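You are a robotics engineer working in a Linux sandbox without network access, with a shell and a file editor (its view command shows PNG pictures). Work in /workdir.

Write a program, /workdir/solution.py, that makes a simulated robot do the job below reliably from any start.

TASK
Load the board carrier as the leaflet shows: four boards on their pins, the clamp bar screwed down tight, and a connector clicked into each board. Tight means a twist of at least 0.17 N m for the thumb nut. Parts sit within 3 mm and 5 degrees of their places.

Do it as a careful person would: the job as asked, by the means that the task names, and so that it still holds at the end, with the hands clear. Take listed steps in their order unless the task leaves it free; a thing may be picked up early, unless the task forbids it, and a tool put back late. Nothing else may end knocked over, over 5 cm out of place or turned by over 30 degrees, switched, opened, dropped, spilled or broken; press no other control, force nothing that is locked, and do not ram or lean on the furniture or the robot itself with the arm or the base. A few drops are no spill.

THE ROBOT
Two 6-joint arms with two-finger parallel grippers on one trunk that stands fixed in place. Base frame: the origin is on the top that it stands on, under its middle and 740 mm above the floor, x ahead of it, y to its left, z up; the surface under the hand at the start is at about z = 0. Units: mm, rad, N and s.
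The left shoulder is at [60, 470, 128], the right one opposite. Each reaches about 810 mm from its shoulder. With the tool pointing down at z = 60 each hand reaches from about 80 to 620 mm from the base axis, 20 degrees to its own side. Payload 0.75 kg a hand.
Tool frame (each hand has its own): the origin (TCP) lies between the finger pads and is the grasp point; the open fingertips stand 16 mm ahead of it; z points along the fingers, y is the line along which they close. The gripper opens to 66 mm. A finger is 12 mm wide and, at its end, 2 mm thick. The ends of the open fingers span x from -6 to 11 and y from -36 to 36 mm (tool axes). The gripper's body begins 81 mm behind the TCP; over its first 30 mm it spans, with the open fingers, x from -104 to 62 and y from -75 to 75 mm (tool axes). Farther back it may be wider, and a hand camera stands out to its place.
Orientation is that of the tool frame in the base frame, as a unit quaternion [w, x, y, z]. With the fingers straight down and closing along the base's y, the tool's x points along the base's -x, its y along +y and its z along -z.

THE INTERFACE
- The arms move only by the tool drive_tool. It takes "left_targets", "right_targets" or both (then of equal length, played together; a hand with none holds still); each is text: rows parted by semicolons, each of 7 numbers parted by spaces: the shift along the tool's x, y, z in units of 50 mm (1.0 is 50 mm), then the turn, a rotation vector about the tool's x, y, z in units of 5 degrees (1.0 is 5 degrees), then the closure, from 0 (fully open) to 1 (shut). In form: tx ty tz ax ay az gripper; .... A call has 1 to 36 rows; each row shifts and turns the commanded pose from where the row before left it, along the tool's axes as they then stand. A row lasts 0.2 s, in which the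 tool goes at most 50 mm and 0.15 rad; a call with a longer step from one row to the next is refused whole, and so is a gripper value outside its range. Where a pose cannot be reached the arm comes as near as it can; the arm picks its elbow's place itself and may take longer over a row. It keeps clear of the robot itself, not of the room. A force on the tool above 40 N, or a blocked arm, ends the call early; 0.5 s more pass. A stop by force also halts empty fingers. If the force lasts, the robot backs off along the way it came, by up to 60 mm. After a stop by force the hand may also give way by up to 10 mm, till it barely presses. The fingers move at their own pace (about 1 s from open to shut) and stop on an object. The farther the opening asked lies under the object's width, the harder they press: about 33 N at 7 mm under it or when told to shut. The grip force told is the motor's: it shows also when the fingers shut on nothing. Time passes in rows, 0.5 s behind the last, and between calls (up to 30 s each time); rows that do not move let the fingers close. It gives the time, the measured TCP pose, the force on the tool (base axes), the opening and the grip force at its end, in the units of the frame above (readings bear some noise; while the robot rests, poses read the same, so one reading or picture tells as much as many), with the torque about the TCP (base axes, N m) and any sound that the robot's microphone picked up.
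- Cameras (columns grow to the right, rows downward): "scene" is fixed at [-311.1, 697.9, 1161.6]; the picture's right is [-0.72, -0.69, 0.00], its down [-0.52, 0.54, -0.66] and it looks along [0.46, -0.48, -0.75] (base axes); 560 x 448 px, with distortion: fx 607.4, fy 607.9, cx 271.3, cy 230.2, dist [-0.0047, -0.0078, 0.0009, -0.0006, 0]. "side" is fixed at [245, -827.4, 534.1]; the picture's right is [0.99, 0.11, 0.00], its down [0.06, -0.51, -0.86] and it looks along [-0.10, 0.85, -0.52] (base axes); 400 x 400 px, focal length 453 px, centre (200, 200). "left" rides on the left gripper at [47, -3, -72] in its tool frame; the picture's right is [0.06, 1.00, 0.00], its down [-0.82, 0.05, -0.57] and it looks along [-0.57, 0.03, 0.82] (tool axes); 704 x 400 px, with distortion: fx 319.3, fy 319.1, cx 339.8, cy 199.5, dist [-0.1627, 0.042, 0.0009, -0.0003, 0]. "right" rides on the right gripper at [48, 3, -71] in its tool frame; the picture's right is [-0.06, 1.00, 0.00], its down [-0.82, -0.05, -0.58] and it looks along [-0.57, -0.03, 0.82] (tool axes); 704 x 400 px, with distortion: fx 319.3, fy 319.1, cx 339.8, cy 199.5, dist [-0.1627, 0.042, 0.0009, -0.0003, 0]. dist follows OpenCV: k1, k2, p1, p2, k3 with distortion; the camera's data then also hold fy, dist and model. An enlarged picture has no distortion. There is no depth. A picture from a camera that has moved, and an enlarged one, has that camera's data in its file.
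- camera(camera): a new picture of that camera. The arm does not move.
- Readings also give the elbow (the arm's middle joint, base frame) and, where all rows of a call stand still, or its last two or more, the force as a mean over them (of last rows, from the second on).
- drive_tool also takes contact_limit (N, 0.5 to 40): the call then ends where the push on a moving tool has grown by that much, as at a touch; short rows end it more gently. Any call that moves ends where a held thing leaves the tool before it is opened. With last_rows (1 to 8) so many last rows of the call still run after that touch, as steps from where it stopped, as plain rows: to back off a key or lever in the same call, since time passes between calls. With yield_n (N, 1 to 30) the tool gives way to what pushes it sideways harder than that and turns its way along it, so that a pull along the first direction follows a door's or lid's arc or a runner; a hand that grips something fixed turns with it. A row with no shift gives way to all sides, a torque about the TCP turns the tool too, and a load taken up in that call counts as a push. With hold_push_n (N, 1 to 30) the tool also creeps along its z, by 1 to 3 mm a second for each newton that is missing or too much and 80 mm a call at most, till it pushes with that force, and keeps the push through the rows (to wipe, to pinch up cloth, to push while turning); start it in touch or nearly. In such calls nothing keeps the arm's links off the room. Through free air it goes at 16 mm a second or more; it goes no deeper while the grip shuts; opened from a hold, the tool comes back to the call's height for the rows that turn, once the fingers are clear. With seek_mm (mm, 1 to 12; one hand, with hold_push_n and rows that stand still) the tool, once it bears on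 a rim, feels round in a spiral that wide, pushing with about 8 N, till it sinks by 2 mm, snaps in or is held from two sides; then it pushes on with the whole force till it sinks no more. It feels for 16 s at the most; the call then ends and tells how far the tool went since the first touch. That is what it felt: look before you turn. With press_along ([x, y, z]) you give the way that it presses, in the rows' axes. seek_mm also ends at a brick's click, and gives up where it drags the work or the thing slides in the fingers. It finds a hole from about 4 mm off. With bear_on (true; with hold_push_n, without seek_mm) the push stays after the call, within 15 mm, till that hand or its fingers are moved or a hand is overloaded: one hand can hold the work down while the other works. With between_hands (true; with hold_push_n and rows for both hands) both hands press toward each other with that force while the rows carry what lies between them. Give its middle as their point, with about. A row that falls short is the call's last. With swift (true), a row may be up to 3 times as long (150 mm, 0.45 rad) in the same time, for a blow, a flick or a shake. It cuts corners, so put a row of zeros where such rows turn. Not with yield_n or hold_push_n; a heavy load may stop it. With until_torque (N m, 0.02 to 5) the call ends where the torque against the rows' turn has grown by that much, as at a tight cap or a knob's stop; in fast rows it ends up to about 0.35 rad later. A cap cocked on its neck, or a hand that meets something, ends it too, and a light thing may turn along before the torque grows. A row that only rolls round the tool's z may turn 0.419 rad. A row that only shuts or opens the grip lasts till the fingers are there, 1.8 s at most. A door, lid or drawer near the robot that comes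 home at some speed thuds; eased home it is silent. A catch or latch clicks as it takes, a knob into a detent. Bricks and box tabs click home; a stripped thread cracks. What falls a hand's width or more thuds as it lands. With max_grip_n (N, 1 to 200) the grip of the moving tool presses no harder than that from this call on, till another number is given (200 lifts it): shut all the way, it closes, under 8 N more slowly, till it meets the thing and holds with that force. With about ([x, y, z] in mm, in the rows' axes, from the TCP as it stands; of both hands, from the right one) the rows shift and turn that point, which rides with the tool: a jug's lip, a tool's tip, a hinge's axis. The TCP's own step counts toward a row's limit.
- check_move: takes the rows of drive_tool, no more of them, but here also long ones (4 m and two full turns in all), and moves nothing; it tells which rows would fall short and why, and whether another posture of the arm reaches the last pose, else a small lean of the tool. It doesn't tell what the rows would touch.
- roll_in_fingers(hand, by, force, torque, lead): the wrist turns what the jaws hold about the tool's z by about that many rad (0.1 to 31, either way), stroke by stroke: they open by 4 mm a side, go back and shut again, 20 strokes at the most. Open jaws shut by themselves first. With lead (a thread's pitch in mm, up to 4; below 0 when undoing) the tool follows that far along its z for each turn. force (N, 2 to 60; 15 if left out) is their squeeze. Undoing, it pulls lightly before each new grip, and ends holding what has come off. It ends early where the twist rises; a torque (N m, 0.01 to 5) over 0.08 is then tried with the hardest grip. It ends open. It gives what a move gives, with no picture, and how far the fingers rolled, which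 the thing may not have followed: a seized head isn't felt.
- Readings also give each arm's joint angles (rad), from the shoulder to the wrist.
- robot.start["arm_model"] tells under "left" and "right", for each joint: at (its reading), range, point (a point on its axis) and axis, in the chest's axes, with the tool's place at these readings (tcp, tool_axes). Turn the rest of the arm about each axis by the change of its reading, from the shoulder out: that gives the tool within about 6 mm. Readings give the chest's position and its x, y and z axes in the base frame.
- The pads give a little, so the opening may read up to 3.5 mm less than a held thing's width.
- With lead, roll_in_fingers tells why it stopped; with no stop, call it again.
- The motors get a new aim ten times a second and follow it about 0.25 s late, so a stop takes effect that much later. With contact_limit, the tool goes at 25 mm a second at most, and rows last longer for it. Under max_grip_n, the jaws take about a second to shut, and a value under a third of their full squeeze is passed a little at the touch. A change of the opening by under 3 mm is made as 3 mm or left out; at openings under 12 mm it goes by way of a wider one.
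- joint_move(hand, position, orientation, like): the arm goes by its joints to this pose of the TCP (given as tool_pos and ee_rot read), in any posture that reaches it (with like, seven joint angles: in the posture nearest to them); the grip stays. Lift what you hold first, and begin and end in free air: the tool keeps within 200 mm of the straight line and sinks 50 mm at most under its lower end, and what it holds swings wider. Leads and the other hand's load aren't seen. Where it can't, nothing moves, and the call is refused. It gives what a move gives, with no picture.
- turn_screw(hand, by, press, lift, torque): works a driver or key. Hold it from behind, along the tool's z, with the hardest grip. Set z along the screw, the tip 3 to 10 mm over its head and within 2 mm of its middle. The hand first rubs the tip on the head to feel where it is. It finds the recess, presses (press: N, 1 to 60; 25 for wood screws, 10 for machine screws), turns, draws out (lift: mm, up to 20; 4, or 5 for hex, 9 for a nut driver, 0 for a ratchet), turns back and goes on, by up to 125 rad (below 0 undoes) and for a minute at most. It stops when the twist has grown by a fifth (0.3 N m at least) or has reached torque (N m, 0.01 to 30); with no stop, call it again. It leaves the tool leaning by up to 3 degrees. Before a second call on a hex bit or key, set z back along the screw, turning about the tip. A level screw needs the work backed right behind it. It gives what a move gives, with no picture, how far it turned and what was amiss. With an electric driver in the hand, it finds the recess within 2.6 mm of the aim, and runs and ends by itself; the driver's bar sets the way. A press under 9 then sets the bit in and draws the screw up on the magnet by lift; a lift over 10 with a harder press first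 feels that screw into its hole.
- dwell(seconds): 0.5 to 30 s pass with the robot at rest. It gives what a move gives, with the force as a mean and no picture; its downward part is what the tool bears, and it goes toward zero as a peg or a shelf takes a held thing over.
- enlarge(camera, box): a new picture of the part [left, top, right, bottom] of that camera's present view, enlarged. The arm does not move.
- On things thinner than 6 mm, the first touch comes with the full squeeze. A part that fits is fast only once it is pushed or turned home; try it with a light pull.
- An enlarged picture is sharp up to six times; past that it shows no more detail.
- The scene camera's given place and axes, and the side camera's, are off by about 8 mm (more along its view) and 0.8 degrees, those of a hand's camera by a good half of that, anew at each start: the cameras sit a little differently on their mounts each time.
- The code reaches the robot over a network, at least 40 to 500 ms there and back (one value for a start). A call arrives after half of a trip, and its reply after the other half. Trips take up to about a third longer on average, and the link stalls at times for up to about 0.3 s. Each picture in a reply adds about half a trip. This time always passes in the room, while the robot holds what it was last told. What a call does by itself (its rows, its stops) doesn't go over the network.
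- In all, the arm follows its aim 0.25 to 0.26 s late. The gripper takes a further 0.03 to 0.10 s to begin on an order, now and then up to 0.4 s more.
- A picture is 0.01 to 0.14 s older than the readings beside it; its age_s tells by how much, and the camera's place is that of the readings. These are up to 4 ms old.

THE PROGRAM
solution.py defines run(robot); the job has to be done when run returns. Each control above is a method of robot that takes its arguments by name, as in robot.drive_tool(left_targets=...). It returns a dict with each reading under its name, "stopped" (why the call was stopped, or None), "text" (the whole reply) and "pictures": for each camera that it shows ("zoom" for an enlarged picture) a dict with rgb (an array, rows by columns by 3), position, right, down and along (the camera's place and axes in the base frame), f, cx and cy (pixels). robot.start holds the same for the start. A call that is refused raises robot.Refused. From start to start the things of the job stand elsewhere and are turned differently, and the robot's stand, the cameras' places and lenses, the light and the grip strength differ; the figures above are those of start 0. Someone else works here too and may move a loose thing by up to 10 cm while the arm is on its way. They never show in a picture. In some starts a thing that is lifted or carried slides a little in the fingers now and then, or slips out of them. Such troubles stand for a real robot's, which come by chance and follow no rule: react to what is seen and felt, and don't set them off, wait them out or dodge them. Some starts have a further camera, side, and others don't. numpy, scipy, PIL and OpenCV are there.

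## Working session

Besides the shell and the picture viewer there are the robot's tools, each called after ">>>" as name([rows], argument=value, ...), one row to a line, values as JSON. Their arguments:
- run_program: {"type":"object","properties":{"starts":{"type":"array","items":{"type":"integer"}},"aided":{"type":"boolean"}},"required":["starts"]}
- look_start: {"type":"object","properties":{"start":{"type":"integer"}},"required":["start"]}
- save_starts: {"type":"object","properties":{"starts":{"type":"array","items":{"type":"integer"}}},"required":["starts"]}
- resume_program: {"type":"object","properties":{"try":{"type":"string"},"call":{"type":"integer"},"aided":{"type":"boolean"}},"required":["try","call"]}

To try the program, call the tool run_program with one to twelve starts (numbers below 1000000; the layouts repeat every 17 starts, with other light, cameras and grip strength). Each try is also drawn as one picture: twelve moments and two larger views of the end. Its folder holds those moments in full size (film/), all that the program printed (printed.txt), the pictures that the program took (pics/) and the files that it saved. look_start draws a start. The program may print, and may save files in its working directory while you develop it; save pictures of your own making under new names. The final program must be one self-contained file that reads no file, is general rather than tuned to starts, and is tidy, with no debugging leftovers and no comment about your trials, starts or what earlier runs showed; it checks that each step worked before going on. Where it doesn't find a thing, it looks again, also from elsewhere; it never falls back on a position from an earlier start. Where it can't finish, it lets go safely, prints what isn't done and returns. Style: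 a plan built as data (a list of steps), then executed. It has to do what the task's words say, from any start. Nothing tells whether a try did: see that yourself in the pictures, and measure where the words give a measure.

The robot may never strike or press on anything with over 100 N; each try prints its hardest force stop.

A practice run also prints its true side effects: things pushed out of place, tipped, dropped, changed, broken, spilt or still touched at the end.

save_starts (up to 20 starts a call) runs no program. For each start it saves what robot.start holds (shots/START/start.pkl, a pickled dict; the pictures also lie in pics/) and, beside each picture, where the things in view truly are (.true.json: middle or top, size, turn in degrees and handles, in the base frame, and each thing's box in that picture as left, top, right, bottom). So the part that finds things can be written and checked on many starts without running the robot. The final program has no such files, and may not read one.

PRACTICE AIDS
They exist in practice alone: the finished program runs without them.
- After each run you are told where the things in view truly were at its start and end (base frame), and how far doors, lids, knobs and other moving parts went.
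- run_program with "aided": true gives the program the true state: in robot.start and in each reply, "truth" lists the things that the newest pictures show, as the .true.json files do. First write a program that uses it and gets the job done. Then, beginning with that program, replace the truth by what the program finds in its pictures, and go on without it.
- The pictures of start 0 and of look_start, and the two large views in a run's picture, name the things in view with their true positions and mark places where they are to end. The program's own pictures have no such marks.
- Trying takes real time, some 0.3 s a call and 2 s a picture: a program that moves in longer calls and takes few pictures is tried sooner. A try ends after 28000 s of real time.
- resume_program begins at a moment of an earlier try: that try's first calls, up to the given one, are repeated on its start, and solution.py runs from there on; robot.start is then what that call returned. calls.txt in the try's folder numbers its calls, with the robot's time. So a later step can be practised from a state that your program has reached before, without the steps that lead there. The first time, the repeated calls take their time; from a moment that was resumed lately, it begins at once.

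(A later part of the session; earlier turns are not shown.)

```bash
cd /workdir; cat src/k_skills.py src/l_nuts.py src/z_run.py
```

```text
# ---------------------------------------------------------------- looking at parts

def seen(fit, thing, least=0.35):
    if fit.found < least or fit.length < 0.3 * min(thing.kind.outline, 500):
        raise Setback(f"the {thing.kind.name} is not seen where it should be")
    return fit.T


def see_resting(bench, view, thing, reach, least=0.35):
    """Bring the pose of a part that is not in a hand up to date from a picture."""
    yaws = (0,) if reach < 4 or thing.kind in (NUT, BAR, CARRIER) else (0, -4, 4)
    T = thing.T if thing.askew else level_pose(thing.T, 0 if thing.kind is CARRIER else thing.T[2, 3])
    guesses = [raised(turned(T, yaw), mm) for yaw in yaws for mm in (0, -2, 2)]
    lean = 4 if thing.askew else 0.4
    fit = bench.sight(view, thing, guesses, spread((reach, reach, 2.5), (lean, lean, 3)), reach, 0.6 if reach >= 4 else 0.3)
    thing.put(seen(fit, thing, least), thing.parent)


def see_held(bench, view, thing, loosely):
    """Find how a part sits in the fingers; it may have slid, or swung about the line between the pads."""
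    T = view.tool @ thing.local
    swings = ((0, -2, 2, -4, 4) if thing.kind is BAR else (0, -5, 5, -10, 10)) if loosely else (0,)
    pivot = view.tool @ pose((0, 0, 10))
    guesses = [pivot @ pose(turn=spin([0, np.radians(swing), 0])) @ inverse(pivot) @ T for swing in swings]
    doubt = spread((2, 0.7, 2), (1.5, 4, 2)) * (1 if loosely else 0.5)
    across = thing.local[:3, :3].T ** 2
    doubt = np.sqrt(np.r_[across @ doubt[:3] ** 2, across @ doubt[3:] ** 2])
    fit = bench.sight(view, thing, guesses, doubt, 5 if loosely else 2, 0.4 if loosely else 0.3, None)
    thing.local = inverse(view.tool) @ seen(fit, thing)


def see_seat(bench, view, seat, reach):
    """Measure the carrier and then, for a socket, its board within the play of the pins."""
    if seat.parent:
        see_resting(bench, view, bench.carrier, reach)
        if seat.parent.kind is BOARD:
            board = seat.parent
            fit = bench.sight(view, board, [board.T], spread((0.3, 0.3, 0.1), (0.1, 0.1, 0.5)), 0.5, 0.3, keep=1)
            if fit.found > 0.5 and norm(apart(board.T, fit.T)[:3]) < 0.8:
                board.put(fit.T, bench.carrier)


def seat_surroundings(thing, seat):
    if thing.kind is BAR and seat.parent:
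        return np.vstack([thing.corners, seat.parent.corners])
    wide = {BOARD: 50, CONNECTOR: 36}.get(thing.kind, 40)
    return np.vstack([thing.corners, apply(seat.T, block((-wide, wide), (-wide, wide), (-3, 0)))])


def is_holding(hand, width):
    return hand.closure == 1 and width - 4.5 < hand.opening < width + 2


def check_grip(hand, thing, width):
    if not is_holding(hand, width):
        raise Setback(f"the {thing.kind.name} is not in the {hand.name} hand")


def look_at_seat(bench, thing, seat, move, loosely, reach=3):
    """Measure a held part and its seat in one picture."""
    check_grip(move.hand, thing, move.hold.width)
    view = move.hand.snap(seat_surroundings(thing, seat), 4)
    see_held(bench, view, thing, loosely)
    see_seat(bench, view, seat, reach)


def post_lookout(bench, hand):
    """Bring the free hand to where its camera looks across an end of the carrier; gives that end, or None."""
    T = bench.carrier.T
    end = min((apply(T, (x, y, STUD_TOP)) for x, y in STUDS), key=lambda end: norm(end - hand.linkage.base))
    for distance in (230, 300):
        try:
            bench.visit(hand, bench.viewpoints(hand, end, distance, hand.across(pose(end, yaw_of(T))), (42, 30, 52), True), True)
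            return end
        except NoWay:
            continue
    return None


def look_across_bar(bench, bar, lookout, end):
    """The hand's own camera looks along the bar and judges that way badly; the other one sets it right."""
    carrier = bench.carrier
    view = lookout.snap(end + block((-70, 70), (-70, 70), (-60, 10)))
    own, holder, shift = carrier.T, bar.parent, 0.0
    bar.put(bar.T, carrier)
    with contextlib.suppress(Setback):
        see_resting(bench, view, carrier, 9)
        fit = bench.sight(view, bar, [bar.T], spread((5, 0.4, 1.5), (1, 0.7, 0.2)), 7, 0.4)
        shift = apply(inverse(bar.T), seen(fit, bar)[:3, 3])[0]
    print('      lookout shift', round(shift, 2))  # DEV
    carrier.put(own)
    bar.put(bar.T @ pose((shift, 0, 0)), holder)


# ---------------------------------------------------------------- picking up and putting down

def pick(bench, thing, move):
    hand, hold = move.hand, move.hold

    def goal():
        return thing.T @ pose(yaw=move.pick_turn) @ hold.local

    opening, margin = widest_opening(bench, bench.room([thing]), goal(), hold.width)
    hand.open_to(max(opening, 40))
    bench.travel(hand, raised(goal(), 45))
    view = hand.snap(thing.corners, 14)
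    if thing.parent:
        see_resting(bench, view, bench.carrier, 12)
    see_resting(bench, view, thing, 3 if thing.parent else 12, 0.42)
    hand.open_to(opening)
    hand.face(goal(), 1)
    hand.glide(raised(goal(), 20), within=2, over=3)
    see_resting(bench, hand.snap(thing.corners, 4), thing, 3)
    if not hand.glide(goal(), within=np.clip(0.4 * margin, 0.7, 1.2)):
        raise Setback(f"the {hand.name} hand did not get round the {thing.kind.name}")
    hand.open_to(0)
    check_grip(hand, thing, hold.width)
    origin = thing.T @ pose(yaw=move.pick_turn)
    move.origin, thing.move, thing.askew = Seat(None, origin), move, False
    thing.put(origin, hand)
    hand.rise(35)
    check_grip(hand, thing, hold.width)


def height_over(thing, seat):
    return thing.T[2, 3] - seat.T[2, 3]


def hover(thing, seat, height):
    """The tool pose that holds a part so far above where it meets its seat."""
    return raised(seat.T, thing.kind.entry * bool(seat.parent) + height) @ inverse(thing.local)


def lower(hand, thing, seat):
    """Let a part down in short steps, keeping it over its seat, till it bears on something."""
    free, pushed = max(hand.push, 1.5), 0.0
    while pushed < 16 and (pushed < 2 or hand.push < free + 4) and height_over(thing, seat) > -4:
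        height = height_over(thing, seat)
        step = 2.5 if height > thing.kind.entry - 2 or thing.kind is NUT else np.clip(0.7 * height + 1, 2, 7)
        hand.shift(np.r_[apart(thing.T, seat.T)[:2] * (0.7 if pushed < 1 else 0), -step], 1.3)
        sunk = height - height_over(thing, seat)
        pushed = pushed + step - sunk if sunk < 0.4 * step else 0.0
        tell(hand, f'lower {step:.1f}', thing, seat)  # DEV


def lodge(bench, thing, seat, move):
    """Carry a held part to its seat and let it down; after a miss, lift it, look again and try afresh."""
    hand, kind, lookout = move.hand, thing.kind, bench.other(move.hand)
    bench.travel(hand, hover(thing, seat, 21 + kind.sag))
    look_at_seat(bench, thing, seat, move, True, 12)
    end = post_lookout(bench, lookout) if kind is BAR and seat.parent else None
    square = (0.7, 0.7, 0.2) if kind is BAR else (1.2, 1.2, 0.8)
    spare = 3 if kind is BAR else 0
    for along in (0, 0, 0, 0.5, -0.5, 1, -1, 0):
        hand.face(hover(thing, seat, 0), square)
        hand.glide(hover(thing, seat, 8 + spare), thing.local[:3, 3], 1.2, 3, 6)
        look_at_seat(bench, thing, seat, move, False)
        if end is not None:
            look_across_bar(bench, thing, lookout, end)
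        hand.face(hover(thing, seat, 0), square)
        thing.local = thing.local @ pose((along * spare, 0, 0))
        hand.glide(hover(thing, seat, 1.5 + spare), thing.local[:3, 3], 0.6 if seat.parent else 2, 2, 12 if kind is BAR else 6)
        tell(hand, 'lined', thing, seat)  # DEV
        lower(hand, thing, seat)
        if seat.parent is None:
            return
        if kind is not BAR and height_over(thing, seat) > kind.lodged:
            hand.seek()
            tell(hand, 'sought', thing, seat)  # DEV
        look_at_seat(bench, thing, seat, move, True)
        tell(hand, 'looked', thing, seat)  # DEV
        if height_over(thing, seat) < kind.lodged:
            return
        hand.rise(kind.entry + 12 + kind.sag / 2 - height_over(thing, seat))
        look_at_seat(bench, thing, seat, move, True)
    raise Setback(f"the {kind.name} does not go into its place")


def click_in(hand):
    """Push a connector on till it is heard to go home."""
    for newtons in (20, 25, 30):
        if not hand.clicks:
            hand.press(newtons)
            tell(hand, f'press {newtons}')  # DEV
    if not hand.clicks:
        raise Setback("the connector did not click")


def start_thread(hand):
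    """Give a nut a first turn on its stud, as far as the wrist has room."""
    hand.ease()
    hand.roll(np.clip(WRIST_RANGE - hand.wound, 0, 1.6))


def let_go(bench, thing, seat, move):
    hand = move.hand
    hand.ease()
    hand.open_to(widest_opening(bench, bench.room([thing]), hand.T, move.hold.width)[0])
    thing.put(raised(seat.T, height_over(thing, seat)) if thing.kind is NUT and seat.parent else seat.T, seat.parent)
    hand.rise(38)


def check_seated(bench, thing, seat, hand):
    """Look at a part that was let go; if it is not in its seat it counts as a loose one again."""
    view = hand.snap(seat_surroundings(thing, seat), 4)
    try:
        see_seat(bench, view, seat, 4)
        see_resting(bench, view, thing, 4 if seat.parent else 8)
        miss = apart(seat.T, thing.T)
        tell(hand, 'seated', thing, seat)  # DEV
        if seat.parent and (norm(miss[:2]) > (4 if thing.kind is BAR else 1.5) or miss[2] > thing.kind.lodged):
            raise Setback(f"the {thing.kind.name} does not sit in its place")
    except Setback:
        thing.put(thing.T)
        raise
    if seat.parent:
        thing.put(raised(seat.T, miss[2]) if thing.kind is NUT else seat.T, seat.parent)


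def install(bench, kind, seat):
    """Bring a part of that kind into its seat, by way of the other hand if need be."""
    for _ in range(4):
        if occupant(bench, kind, seat):
            occupant(bench, kind, seat).fitted = True
            return
        thing, stop, move = next_leg(bench, kind, seat)
        print('==', kind.name, move.hand.name, move.hold.width, move.hold.lean, round(move.price, 1), stop is seat, bench.robot.n)  # DEV
        pick(bench, thing, move)
        move.hand.clicks, target = 0, Seat(stop.parent, stop.local @ pose(yaw=move.seat_turn))
        lodge(bench, thing, target, move)
        if stop is seat and kind is CONNECTOR:
            click_in(move.hand)
        if stop is seat and kind is NUT:
            start_thread(move.hand)
        let_go(bench, thing, target, move)
        check_seated(bench, thing, target, move.hand)
    raise Setback(f"the {kind.name} did not get to its place")


# ---------------------------------------------------------------- screwing a nut down

TIGHT, PITCH, NUT_HOME = 0.17, 1.0, SPACER_TOP + 8
NUT_WIDTH, NUT_GRIP_HEIGHT = 24, 20


def stroke_room(bench, hand, place):
    """The widest sweep of an upright tool over a place: the yaw at which it starts, and its length in rad."""
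    angles = hand.solve(pointing(place, hand.bearing(place)), 0.4)
    if angles is None:
        return 0.0, 0.0
    room = Bulk(bench.robot_bulk + bench.leaflets)
    yaws = hand.bearing(place) + np.degrees(hand.linkage.sense * angles[5] - WRIST_RANGE * np.linspace(-1, 1, 27))
    free = [room.gap(bench.gripper(36)[1], pointing(place, yaw), 12) >= 12 for yaw in yaws]
    runs = [[yaw for yaw, _ in run] for ok, run in itertools.groupby(zip(yaws, free), lambda pair: pair[1]) if ok]
    best = max(runs, key=len, default=[0.0])
    return best[0], np.radians(best[0] - best[-1])


def see_nut(bench, hand, nut, seat):
    """Measure the carrier and how high a nut stands on its stud."""
    view = hand.snap(seat_surroundings(nut, seat), 4)
    see_resting(bench, view, bench.carrier, 12)
    guesses = [raised(seat.T, mm) for mm in (-1.5, 1, 3.5, 6)]
    fit = bench.sight(view, nut, guesses, spread((0.5, 0.5, 3), 0.5), 1.5, 0.3)
    nut.put(raised(seat.T, apart(seat.T, seen(fit, nut))[2]), bench.carrier)


def take_nut(hand, nut, off_centre):
    """Centre the open fingers on a nut and shut them; the middle of the pads lies a little along the tool's x."""
    point = np.array([off_centre, 0, NUT_GRIP_HEIGHT - 9])
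    for _ in range(5):
        miss = apply(nut.T, 9 * UP) - apply(hand.T, point)
        if norm(miss[:2]) < 1.1 and abs(miss[2]) < 1.3:
            break
        hand.shift(miss * 0.9)
    hand.open_to(0)
    check_grip(hand, nut, NUT_WIDTH)


def release_nut(hand, nut, start):
    """Open, and roll the wrist back to the angle at which a stroke starts."""
    hand.ease()
    hand.open_to(36)
    miss = apply(nut.T, NUT_GRIP_HEIGHT * UP) - hand.T[:3, 3]
    hand.roll(start - hand.wound, 0.7 * miss)


def nip_up(hand, friction):
    """Turn a held nut on in short rolls, till the twist is well over what is asked or the pads slide on it."""
    twists = [0.0] * 3
    while len(twists) < 15 and min(twists[-2:]) < TIGHT + 0.1 and min(twists[-4:]) < TIGHT - 0.03:
        hand.roll(0.08)
        twists.append(hand.torque - friction)
        tell(hand, f'nip {twists[-1]:.2f} lag {hand.angles[5] - hand.linkage.solve(hand.aim)[5]:.3f}')  # DEV
    return max(np.mean(twists[-2:]), np.mean(twists[-3:]))


def screw_down(bench, seat):
    """Run a nut down its stud stroke by stroke, and nip it up tight."""
    nut = occupant(bench, NUT, seat)
    place = apply(nut.T, NUT_GRIP_HEIGHT * UP)
    options = [(hand, *stroke_room(bench, hand, place)) for hand in bench.hands]
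    hand, yaw, sweep = max(options, key=lambda option: option[2] - norm(place - option[0].linkage.base) / 50 * bool(option[2])
                           - 100 * (option[2] < 1.2))
    if sweep < 1.2:
        raise NoWay("neither hand has room to turn the nut")
    hand.open_to(44)
    bench.travel(hand, pointing(place + 35 * UP, yaw))
    see_nut(bench, hand, nut, seat)
    hand.open_to(36)
    goal = pointing(apply(nut.T, NUT_GRIP_HEIGHT * UP), yaw)
    hand.face(goal, (0.7, 0.7, 3))
    hand.glide(goal, within=1, over=1.5)
    start, frictions, twist_reached, seated = hand.wound, [0.03], 0.0, nut.T[2, 3] < NUT_HOME + 0.7
    for _ in range(int(10 * 2 * np.pi / sweep) + 4):
        take_nut(hand, nut, 2.0 if seated else 0.5)
        if seated:
            twist_reached = nip_up(hand, np.median(frictions))
            seated = twist_reached > 0.1
        else:
            sunk = hand.roll(sweep, -sweep / 2 / np.pi * PITCH * UP, until_torque=0.12) / 2 / np.pi * PITCH
            nut.put(raised(nut.T, -min(sunk, max(0.0, nut.T[2, 3] - NUT_HOME))), bench.carrier)
            seated = bool(hand.reply["stopped"]) or hand.torque > 0.14
            frictions += [] if seated else [hand.torque]
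            tell(hand, f'stroke {sunk:.2f} {nut.T[2, 3]:.1f}')  # DEV
        if twist_reached >= TIGHT:
            break
        release_nut(hand, nut, start)
    hand.roll(-0.04)
    hand.ease()
    hand.open_to(40)
    hand.rise(35)
    see_nut(bench, hand, nut, seat)
    tell(hand, f'nut at {nut.T[2, 3]:.1f} twist {twist_reached:.2f}')  # DEV
    if twist_reached < TIGHT or height_over(nut, seat) > 1:
        raise Setback("the nut is not screwed down tight")


# ---------------------------------------------------------------- the plan

def get_ready(bench):
    park(bench)
    for hand in bench.hands:
        hand.find_mount([hand.plain, hand.snap()])


def park(bench):
    for hand in sorted(bench.hands, key=lambda hand: abs(hand.T[1, 3])):
        bench.travel(hand, bench.rest(hand))


def plug_in(bench, pad):
    install(bench, CONNECTOR, Seat(occupant(bench, BOARD, pad), pose(SOCKET)))


def loading_plan(bench):
    """The leaflet's steps as (title, action, arguments). Near pads stay free longest, as places to hand a board over."""
    boards = [thing.T[:3, 3] for thing in bench.things if thing.kind is BOARD] or [np.zeros(3)]
    pads = sorted(((number, Seat(bench.carrier, pose((x, 0, PAD_TOP)))) for number, x in enumerate(PADS, 1)),
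                  key=lambda pad: -norm(pad[1].T[:3, 3] - np.mean(boards, 0)))
    studs = [(number, Seat(bench.carrier, pose((x, y, BAR_LEVEL + 10)), True)) for number, (x, y) in enumerate(STUDS, 1)]
    plan = [(f"board {number} on its pins", install, BOARD, pad) for number, pad in pads]
    plan += [("clamp bar on the studs", install, BAR, Seat(bench.carrier, pose((0, STUDS[0][1], BAR_LEVEL))))]
    for number, stud in studs:
        plan += [(f"thumb nut {number} on its stud", install, NUT, stud), (f"thumb nut {number} tight", screw_down, stud)]
    plan += [("thumb nut 1 still tight", screw_down, studs[0][1])]
    plan += [(f"connector clicked into board {number}", plug_in, pad) for number, pad in pads]
    return plan + [("hands clear", park)]


def free_hand(bench, hand):
    """Leave a hand empty and above the work; a part that it still holds goes back where it was taken from."""
    thing = bench.load(hand)
    hand.ease()
    if thing and is_holding(hand, thing.move.hold.width):
        hand.rise(35)
        lodge(bench, thing, thing.move.origin, thing.move)
        let_go(bench, thing, thing.move.origin, thing.move)
        return
    if thing:
        bench.things.remove(thing)
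    if hand.T[2, 3] < 130:
        hand.open_to(min(hand.opening + 12, FULL_OPENING))
        hand.rise(40)


def recover(bench):
    for hand in bench.hands:
        free_hand(bench, hand)
    take_stock(bench)


def carry_out(bench, plan, prepare_retry):
    """Work through a plan, with a few tries at each step; gives the titles of the steps that are not done."""
    for index, (title, action, *arguments) in enumerate(plan):
        for attempt in range(4):
            try:
                if attempt:
                    prepare_retry(bench)
                ck(bench.robot, title, bench, plan[index:])  # DEV
                action(bench, *arguments)
                print(f"done: {title}")
                break
            except (Setback, bench.robot.Refused) as setback:
                print(f"setback at '{title}': {setback}")
                trouble(bench)  # DEV
        else:
            return [step[0] for step in plan[index:]]
    return []


def give_up(bench):
    """Let go of everything as gently as may be, and take the hands away."""
    for hand in bench.hands:
        try:
            free_hand(bench, hand)
        except (Setback, bench.robot.Refused):
            hand.shift(-max(hand.T[2, 3] - 15, 1) * UP, contact_limit=6)
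            hand.open_to(min(hand.opening + 12, FULL_OPENING))
            hand.rise(60)
    park(bench)


def run(robot):
    bench = Bench(robot)
    undone = carry_out(bench, [("cameras checked", get_ready), ("carrier and parts found", take_stock)], park)
    plan = loading_plan(bench)
    undone = undone + [step[0] for step in plan] if undone else carry_out(bench, plan, recover)
    if undone:
        try:
            give_up(bench)
        except (Setback, robot.Refused) as setback:
            print(f"setback while letting go: {setback}")
        print("NOT DONE: " + "; ".join(undone))
```

```bash
cd /workdir; grep -vE "^ *[0-9]+ (see_|inspect|sight_)|lower|^CK" runs/027_start22/log.txt | cut -c1-190 | tail -120
```

```text
done: board 1 on its pins
done: board 4 on its pins
done: board 2 on its pins
done: board 3 on its pins
done: clamp bar on the studs
== nut right 24 0 0.0 True 462
      lined t 959.0 [-0.25  0.04 15.75 -1.4   0.95 -0.01] F [-0.8, -2.2, -1.4] M [0.13, -0.04, -0.01] open 22.7
      looked t 969.1 [ 0.02 -0.05  5.43 -0.4   0.18  0.  ] F [-1.4, -1.9, 13.1] M [-0.25, 0.05, -0.03] open 21.6
      seated t 977.3 [ 0.41  0.51  5.85 -0.51  0.9   0.07] F [-0.2, 0.9, -3.1] M [0.08, -0.06, 0.0] open 39.7
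done: thumb nut 1 on its stud
   [519] drive_tool {'until_torque': 0.12} stopped=None {'t': 1004.9}
      stroke 0.83 56.2 t 1004.9 [208.82 -97.29  75.41] F [-0.9, -1.5, 3.7] M [0.03, -0.09, 0.03] open 21.6
   [529] drive_tool {'until_torque': 0.12} stopped=None {'t': 1018.6}
      stroke 0.83 55.4 t 1018.6 [208.82 -97.29  73.8 ] F [-0.2, -2.4, -0.1] M [0.07, -0.12, 0.03] open 23.1
   [536] drive_tool {'until_torque': 0.12} stopped=None {'t': 1029.8}
      stroke 0.83 54.6 t 1029.8 [208.66 -97.16  75.05] F [-1.2, -2.2, 0.0] M [0.02, -0.1, 0.02] open 21.6
   [542] drive_tool {'until_torque': 0.12} stopped=None {'t': 1040.4}
      stroke 0.83 53.7 t 1040.4 [208.56 -96.99  73.1 ] F [0.1, 4.3, 2.5] M [-0.05, 0.06, 0.02] open 23.1
   [546] drive_tool {'until_torque': 0.12} stopped=None {'t': 1049.8}
      stroke 0.83 52.9 t 1049.8 [208.78 -96.98  71.84] F [-0.2, 0.7, 0.5] M [0.07, -0.19, 0.06] open 21.6
   [553] drive_tool {'until_torque': 0.12} stopped=None {'t': 1061.4}
      stroke 0.83 52.1 t 1061.4 [208.59 -97.01  73.44] F [-2.5, -6.0, 0.7] M [0.06, -0.21, 0.07] open 23.1
   [562] drive_tool {'until_torque': 0.12} stopped=None {'t': 1074.5}
      stroke 0.83 51.3 t 1074.5 [ 204.89 -100.82   71.54] F [-1.7, -5.2, -0.5] M [-0.01, 0.22, 0.04] open 21.8
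   [569] drive_tool {'until_torque': 0.12} stopped=None {'t': 1087.3}
      stroke 0.83 50.9 t 1087.3 [203.99 -94.61  68.9 ] F [-1.9, 2.1, -0.3] M [0.03, -0.07, 0.12] open 22.1
   [575] drive_tool {'until_torque': 0.12} stopped=stopped in row 3 (right hand): the torque grew by the amount asked; the commanded pose is now the measured one {'t': 1095.6, 'stopped in ro
      stroke 0.09 50.9 t 1095.6 [212.74 -98.99  71.14] F [1.1, 3.0, -0.1] M [-0.6, 0.01, -0.21] open 20.6
      nip 0.25 lag -0.062 t 1100.8 [207.01 -97.21  70.37] F [0.6, 2.1, -0.4] M [0.01, 0.13, 0.28] open 22.5
      nip 0.14 lag -0.053 t 1101.7 [207.87 -97.07  70.41] F [0.5, 1.5, 0.0] M [0.0, -0.12, 0.17] open 22.1
      nip 0.32 lag -0.072 t 1102.7 [208.1  -97.19  70.41] F [1.4, 1.2, -0.3] M [0.25, -0.02, 0.35] open 22.1
      nip 0.37 lag -0.087 t 1103.5 [208.25 -97.46  70.4 ] F [2.8, 1.8, 1.6] M [0.05, -0.1, 0.4] open 22.1
      nut at 50.5 twist 0.34 t 1109.5 [207.3  -98.78 106.74] F [-0.6, 0.0, -3.1] M [0.1, -0.01, -0.01] open 39.9
done: thumb nut 1 tight
== nut right 24 0 0.0 False 588
      lined t 1152.1 [ 0.53  0.74  2.5  -0.52 -0.02  0.01] F [2.9, 5.5, -0.4] M [-0.15, 0.02, 0.01] open 21.6
      seated t 1163.8 [ 1.2   1.18 -0.91 -0.1  -0.01  0.02] F [1.0, 0.9, -2.8] M [0.12, -0.09, -0.01] open 39.7
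== nut left 24 0 0.0 True 620
      lined t 1248.3 [-0.13 -0.56 13.53 -1.17 -0.03 -0.13] F [-0.1, -0.9, 1.6] M [0.18, -0.03, -0.07] open 23.1
      looked t 1253.7 [ 0.05  0.44  5.7   1.27 -0.16 -0.69] F [-1.0, 4.9, 14.6] M [0.25, 0.04, -0.09] open 23.1
      seated t 1261.9 [-0.53  0.85  3.69 -0.6  -0.64  0.12] F [-0.2, -0.4, -2.7] M [-0.13, 0.0, 0.05] open 39.9
done: thumb nut 2 on its stud
   [687] drive_tool {'until_torque': 0.12} stopped=stopped in row 12 (left hand): the torque grew by the amount asked; the commanded pose is now the measured one {'t': 1296.8, 'stopped in ro
      stroke 0.64 57.8 t 1296.8 [129.67 157.41  77.35] F [-0.5, 1.3, -0.6] M [-0.21, -0.12, -0.17] open 21.6
      nip 0.11 lag 0.042 t 1302.6 [129.04 157.67  77.41] F [-0.8, 0.5, 0.4] M [0.14, -0.06, 0.14] open 21.6
      nip 0.10 lag 0.042 t 1303.4 [129.04 157.67  77.41] F [-1.2, 0.9, 0.9] M [0.1, -0.09, 0.13] open 21.6
      nip 0.08 lag 0.044 t 1304.3 [129.12 157.67  77.41] F [-0.4, -0.8, 3.0] M [0.17, -0.08, 0.11] open 21.6
      nip 0.07 lag 0.043 t 1305.2 [129.11 157.74  77.3 ] F [0.4, 0.0, 6.2] M [0.23, -0.01, 0.1] open 21.6
      nip 0.08 lag 0.047 t 1306.1 [129.2  157.62  77.37] F [0.7, 0.5, -0.8] M [0.08, -0.05, 0.11] open 21.6
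      nip 0.11 lag 0.048 t 1307.0 [129.19 157.63  77.29] F [0.0, 1.2, 0.4] M [0.09, -0.07, 0.14] open 21.6
      nip 0.11 lag 0.050 t 1307.9 [129.28 157.55  77.3 ] F [-0.5, 3.6, 0.3] M [-0.18, -0.16, 0.14] open 21.6
      nip 0.16 lag 0.047 t 1308.7 [129.3  157.48  77.32] F [-0.4, 3.9, 0.2] M [-0.17, -0.14, 0.19] open 21.6
      nip 0.10 lag 0.047 t 1309.6 [129.38 157.4   77.33] F [-1.4, 3.3, -0.7] M [-0.16, -0.18, 0.13] open 21.6
      nip 0.12 lag 0.049 t 1310.4 [129.39 157.36  77.24] F [-1.1, 3.3, -0.9] M [-0.18, -0.17, 0.15] open 21.6
      nip 0.12 lag 0.048 t 1311.3 [129.39 157.47  77.34] F [0.3, -0.2, -0.9] M [-0.08, -0.11, 0.15] open 21.6
      nip 0.16 lag 0.052 t 1312.1 [129.39 157.43  77.32] F [0.7, 0.3, -0.1] M [0.04, -0.09, 0.19] open 21.6
      nip 0.01 lag 0.035 t 1318.1 [128.68 156.86  77.62] F [-1.1, 0.7, 2.2] M [0.14, -0.02, 0.04] open 21.8
      nip 0.13 lag 0.045 t 1319.0 [128.78 156.97  77.6 ] F [-2.1, 1.8, 0.6] M [-0.09, -0.12, 0.16] open 21.6
      nip 0.09 lag 0.043 t 1319.8 [128.87 157.07  77.59] F [-1.4, -0.4, 0.0] M [-0.17, -0.19, 0.12] open 21.6
      nip 0.11 lag 0.044 t 1320.7 [128.87 156.98  77.6 ] F [-2.0, 2.1, 0.4] M [-0.14, -0.15, 0.14] open 21.6
      nip 0.09 lag 0.041 t 1321.7 [128.96 156.98  77.6 ] F [-2.2, 1.1, 0.0] M [-0.1, -0.19, 0.12] open 21.6
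      nip 0.14 lag 0.044 t 1322.6 [128.96 156.98  77.6 ] F [-1.3, 1.8, -0.7] M [-0.08, -0.1, 0.17] open 21.6
      nip 0.14 lag 0.040 t 1323.6 [128.9  156.99  77.5 ] F [-2.5, 1.8, 0.4] M [-0.09, -0.13, 0.17] open 21.6
      nip 0.14 lag 0.045 t 1324.6 [128.96 156.99  77.51] F [-1.8, 1.5, 0.8] M [0.02, 0.01, 0.17] open 21.6
      nip 0.06 lag 0.045 t 1325.5 [128.9  156.99  77.5 ] F [-1.6, -2.0, 3.0] M [0.17, -0.04, 0.09] open 21.6
      nip 0.14 lag 0.050 t 1326.3 [128.96 156.99  77.51] F [-1.1, -0.5, 0.9] M [0.09, 0.03, 0.17] open 21.6
      nip 0.14 lag 0.044 t 1327.4 [128.96 156.99  77.51] F [-1.8, 0.4, 0.1] M [-0.02, -0.03, 0.17] open 21.6
      nip 0.08 lag 0.040 t 1328.4 [128.97 157.02  77.5 ] F [-1.6, -2.2, 0.1] M [-0.03, -0.11, 0.11] open 21.6
      nip -0.09 lag 0.028 t 1332.5 [129.22 157.98  77.67] F [-0.5, -0.3, 0.1] M [0.09, -0.03, -0.06] open 22.1
      nip 0.04 lag 0.048 t 1333.4 [129.13 157.81  77.68] F [-0.6, 1.6, 0.6] M [0.05, -0.06, 0.07] open 21.6
      nip 0.11 lag 0.052 t 1334.3 [129.22 157.78  77.66] F [-1.0, 1.9, -0.7] M [0.09, -0.08, 0.14] open 21.6
      nip 0.16 lag 0.048 t 1335.2 [129.3  157.7   77.67] F [-0.2, -0.8, -0.1] M [0.11, -0.11, 0.19] open 21.6
      nip 0.14 lag 0.049 t 1336.0 [129.39 157.7   77.67] F [-1.4, 1.9, 1.1] M [0.04, -0.11, 0.17] open 21.6
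      nip 0.08 lag 0.054 t 1336.8 [129.39 157.7   77.67] F [-0.7, 2.4, -0.3] M [0.09, -0.09, 0.11] open 21.6
      nip 0.11 lag 0.051 t 1337.8 [129.47 157.55  77.52] F [-1.0, 1.0, -0.6] M [0.12, -0.08, 0.14] open 21.6
      nip 0.16 lag 0.050 t 1338.6 [129.47 157.55  77.52] F [-1.6, 1.9, 0.6] M [0.01, -0.09, 0.19] open 21.6
      nip 0.12 lag 0.053 t 1339.5 [129.59 157.48  77.53] F [-1.5, 1.9, 0.4] M [0.05, -0.11, 0.15] open 21.6
      nip 0.14 lag 0.048 t 1340.3 [129.59 157.48  77.53] F [-0.6, 1.5, -0.4] M [0.09, -0.12, 0.17] open 21.6
      nip 0.15 lag 0.056 t 1341.2 [129.61 157.34  77.55] F [-0.4, 2.4, 0.1] M [0.05, -0.1, 0.18] open 21.6
      nip 0.08 lag 0.051 t 1342.0 [129.62 157.21  77.47] F [-0.9, 1.5, -0.3] M [0.09, -0.1, 0.11] open 21.6
      nip 0.01 lag 0.036 t 1348.2 [128.52 157.22  76.6 ] F [1.0, -5.8, 1.7] M [0.08, -0.03, 0.04] open 21.8
      nip 0.11 lag 0.053 t 1349.0 [128.77 157.5   76.58] F [0.0, -4.9, 0.2] M [-0.13, -0.12, 0.14] open 21.6
      nip 0.11 lag 0.051 t 1349.9 [128.88 157.59  76.56] F [0.0, -3.1, 0.4] M [-0.06, -0.19, 0.14] open 21.6
      nip 0.15 lag 0.056 t 1350.8 [128.97 157.59  76.57] F [0.6, -2.7, -0.3] M [0.0, -0.11, 0.18] open 21.6
      nip 0.10 lag 0.049 t 1351.7 [129.09 157.6   76.56] F [-0.4, -4.3, -0.9] M [0.01, -0.17, 0.13] open 21.6
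      nip 0.12 lag 0.055 t 1352.5 [129.09 157.52  76.57] F [0.4, -4.0, -0.7] M [0.06, -0.06, 0.15] open 21.6
      nip 0.17 lag 0.050 t 1353.4 [129.43 157.6   76.66] F [0.6, -5.1, -1.9] M [-0.1, -0.17, 0.2] open 21.6
      nip 0.17 lag 0.051 t 1354.2 [129.52 157.52  76.66] F [0.1, -4.8, 0.0] M [0.12, -0.11, 0.2] open 21.6
      nip 0.15 lag 0.051 t 1355.2 [129.52 157.52  76.66] F [-1.1, -4.3, -0.3] M [0.1, -0.1, 0.18] open 21.6
      nip 0.15 lag 0.049 t 1356.1 [129.56 157.45  76.61] F [-0.1, -4.2, -1.2] M [0.05, -0.14, 0.18] open 21.6
      nip 0.19 lag 0.055 t 1361.2 [129.41 158.44  77.9 ] F [-0.3, 0.6, -0.3] M [0.02, -0.13, 0.22] open 21.6
      nip 0.16 lag 0.049 t 1362.0 [129.52 158.38  77.92] F [-0.9, 1.9, 0.3] M [0.0, -0.13, 0.19] open 21.6
      nip 0.15 lag 0.054 t 1362.9 [129.6  158.3   77.93] F [-1.0, 1.2, -0.2] M [0.04, -0.07, 0.18] open 21.6
      nip 0.15 lag 0.052 t 1363.8 [129.69 158.21  77.94] F [-0.8, 0.4, -0.6] M [0.04, -0.07, 0.18] open 21.6
      nip -0.09 lag 0.035 t 1367.8 [128.38 156.31  79.07] F [-1.9, 2.3, 0.3] M [0.15, -0.03, -0.06] open 22.7
      nip -0.04 lag 0.031 t 1368.6 [128.   155.49  78.94] F [-1.9, 1.0, 0.5] M [0.11, -0.05, -0.01] open 22.1
      nip 0.06 lag 0.039 t 1369.5 [128.05 155.7   79.06] F [-0.7, 1.5, 0.5] M [-0.17, -0.1, 0.09] open 21.6
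      nip 0.15 lag 0.051 t 1370.4 [128.23 155.81  79.01] F [-1.7, 1.5, 0.7] M [0.02, -0.12, 0.18] open 21.6
      nip 0.17 lag 0.047 t 1371.2 [128.14 155.81  79.01] F [-2.5, 2.5, 0.8] M [0.06, -0.11, 0.2] open 21.6
      nip 0.15 lag 0.063 t 1372.1 [127.92 155.7   79.02] F [-1.5, 4.0, 1.7] M [-0.09, 0.02, 0.18] open 21.6
      nip 0.16 lag 0.057 t 1373.0 [127.84 155.7   79.02] F [-2.0, 5.3, 2.9] M [-0.09, -0.12, 0.19] open 21.6
      nip 0.09 lag 0.057 t 1378.3 [129.13 157.69  76.65] F [-1.4, -2.4, 3.7] M [0.2, -0.06, 0.12] open 23.1
      nip 0.15 lag 0.055 t 1379.2 [129.21 157.66  76.6 ] F [-1.9, -2.7, 3.1] M [0.22, -0.12, 0.18] open 23.1
      nip 0.10 lag 0.054 t 1380.0 [129.24 157.69  76.59] F [-0.7, -4.1, 3.2] M [0.16, -0.11, 0.13] open 23.1
      nip 0.16 lag 0.054 t 1380.9 [129.26 157.69  76.52] F [-1.0, -4.5, 0.8] M [-0.07, -0.21, 0.19] open 23.1
      nip 0.17 lag 0.059 t 1381.8 [129.35 157.69  76.52] F [-1.2, -4.9, -0.4] M [0.08, 0.05, 0.2] open 23.1
      nip 0.19 lag 0.057 t 1382.9 [129.4  157.61  76.54] F [0.5, -4.8, 0.6] M [0.09, 0.03, 0.22] open 23.1
      nip 0.16 lag 0.057 t 1383.8 [129.5  157.55  76.5 ] F [-0.8, -3.7, -0.9] M [0.14, -0.06, 0.19] open 23.1
      nut at 56.9 twist 0.17 t 1389.2 [130.92 160.13 112.78] F [1.3, -1.0, -3.7] M [-0.15, 0.0, 0.03] open 40.1
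setback at 'thumb nut 2 tight': the nut is not screwed down tight
   TRACE screw_down:99 < carry_out:65
   TRUTH [('d carrier', [178.0, 31.0, 31.0], 106.0, [0.0, 63.0]), ('sor board', [169.0, 59.0, 37.0], 106.0, [32.0, 43.0]), ('sor board', [203.0, -55.0, 37.0], 105.0, [32.0, 42.0]), ('sor boa
```

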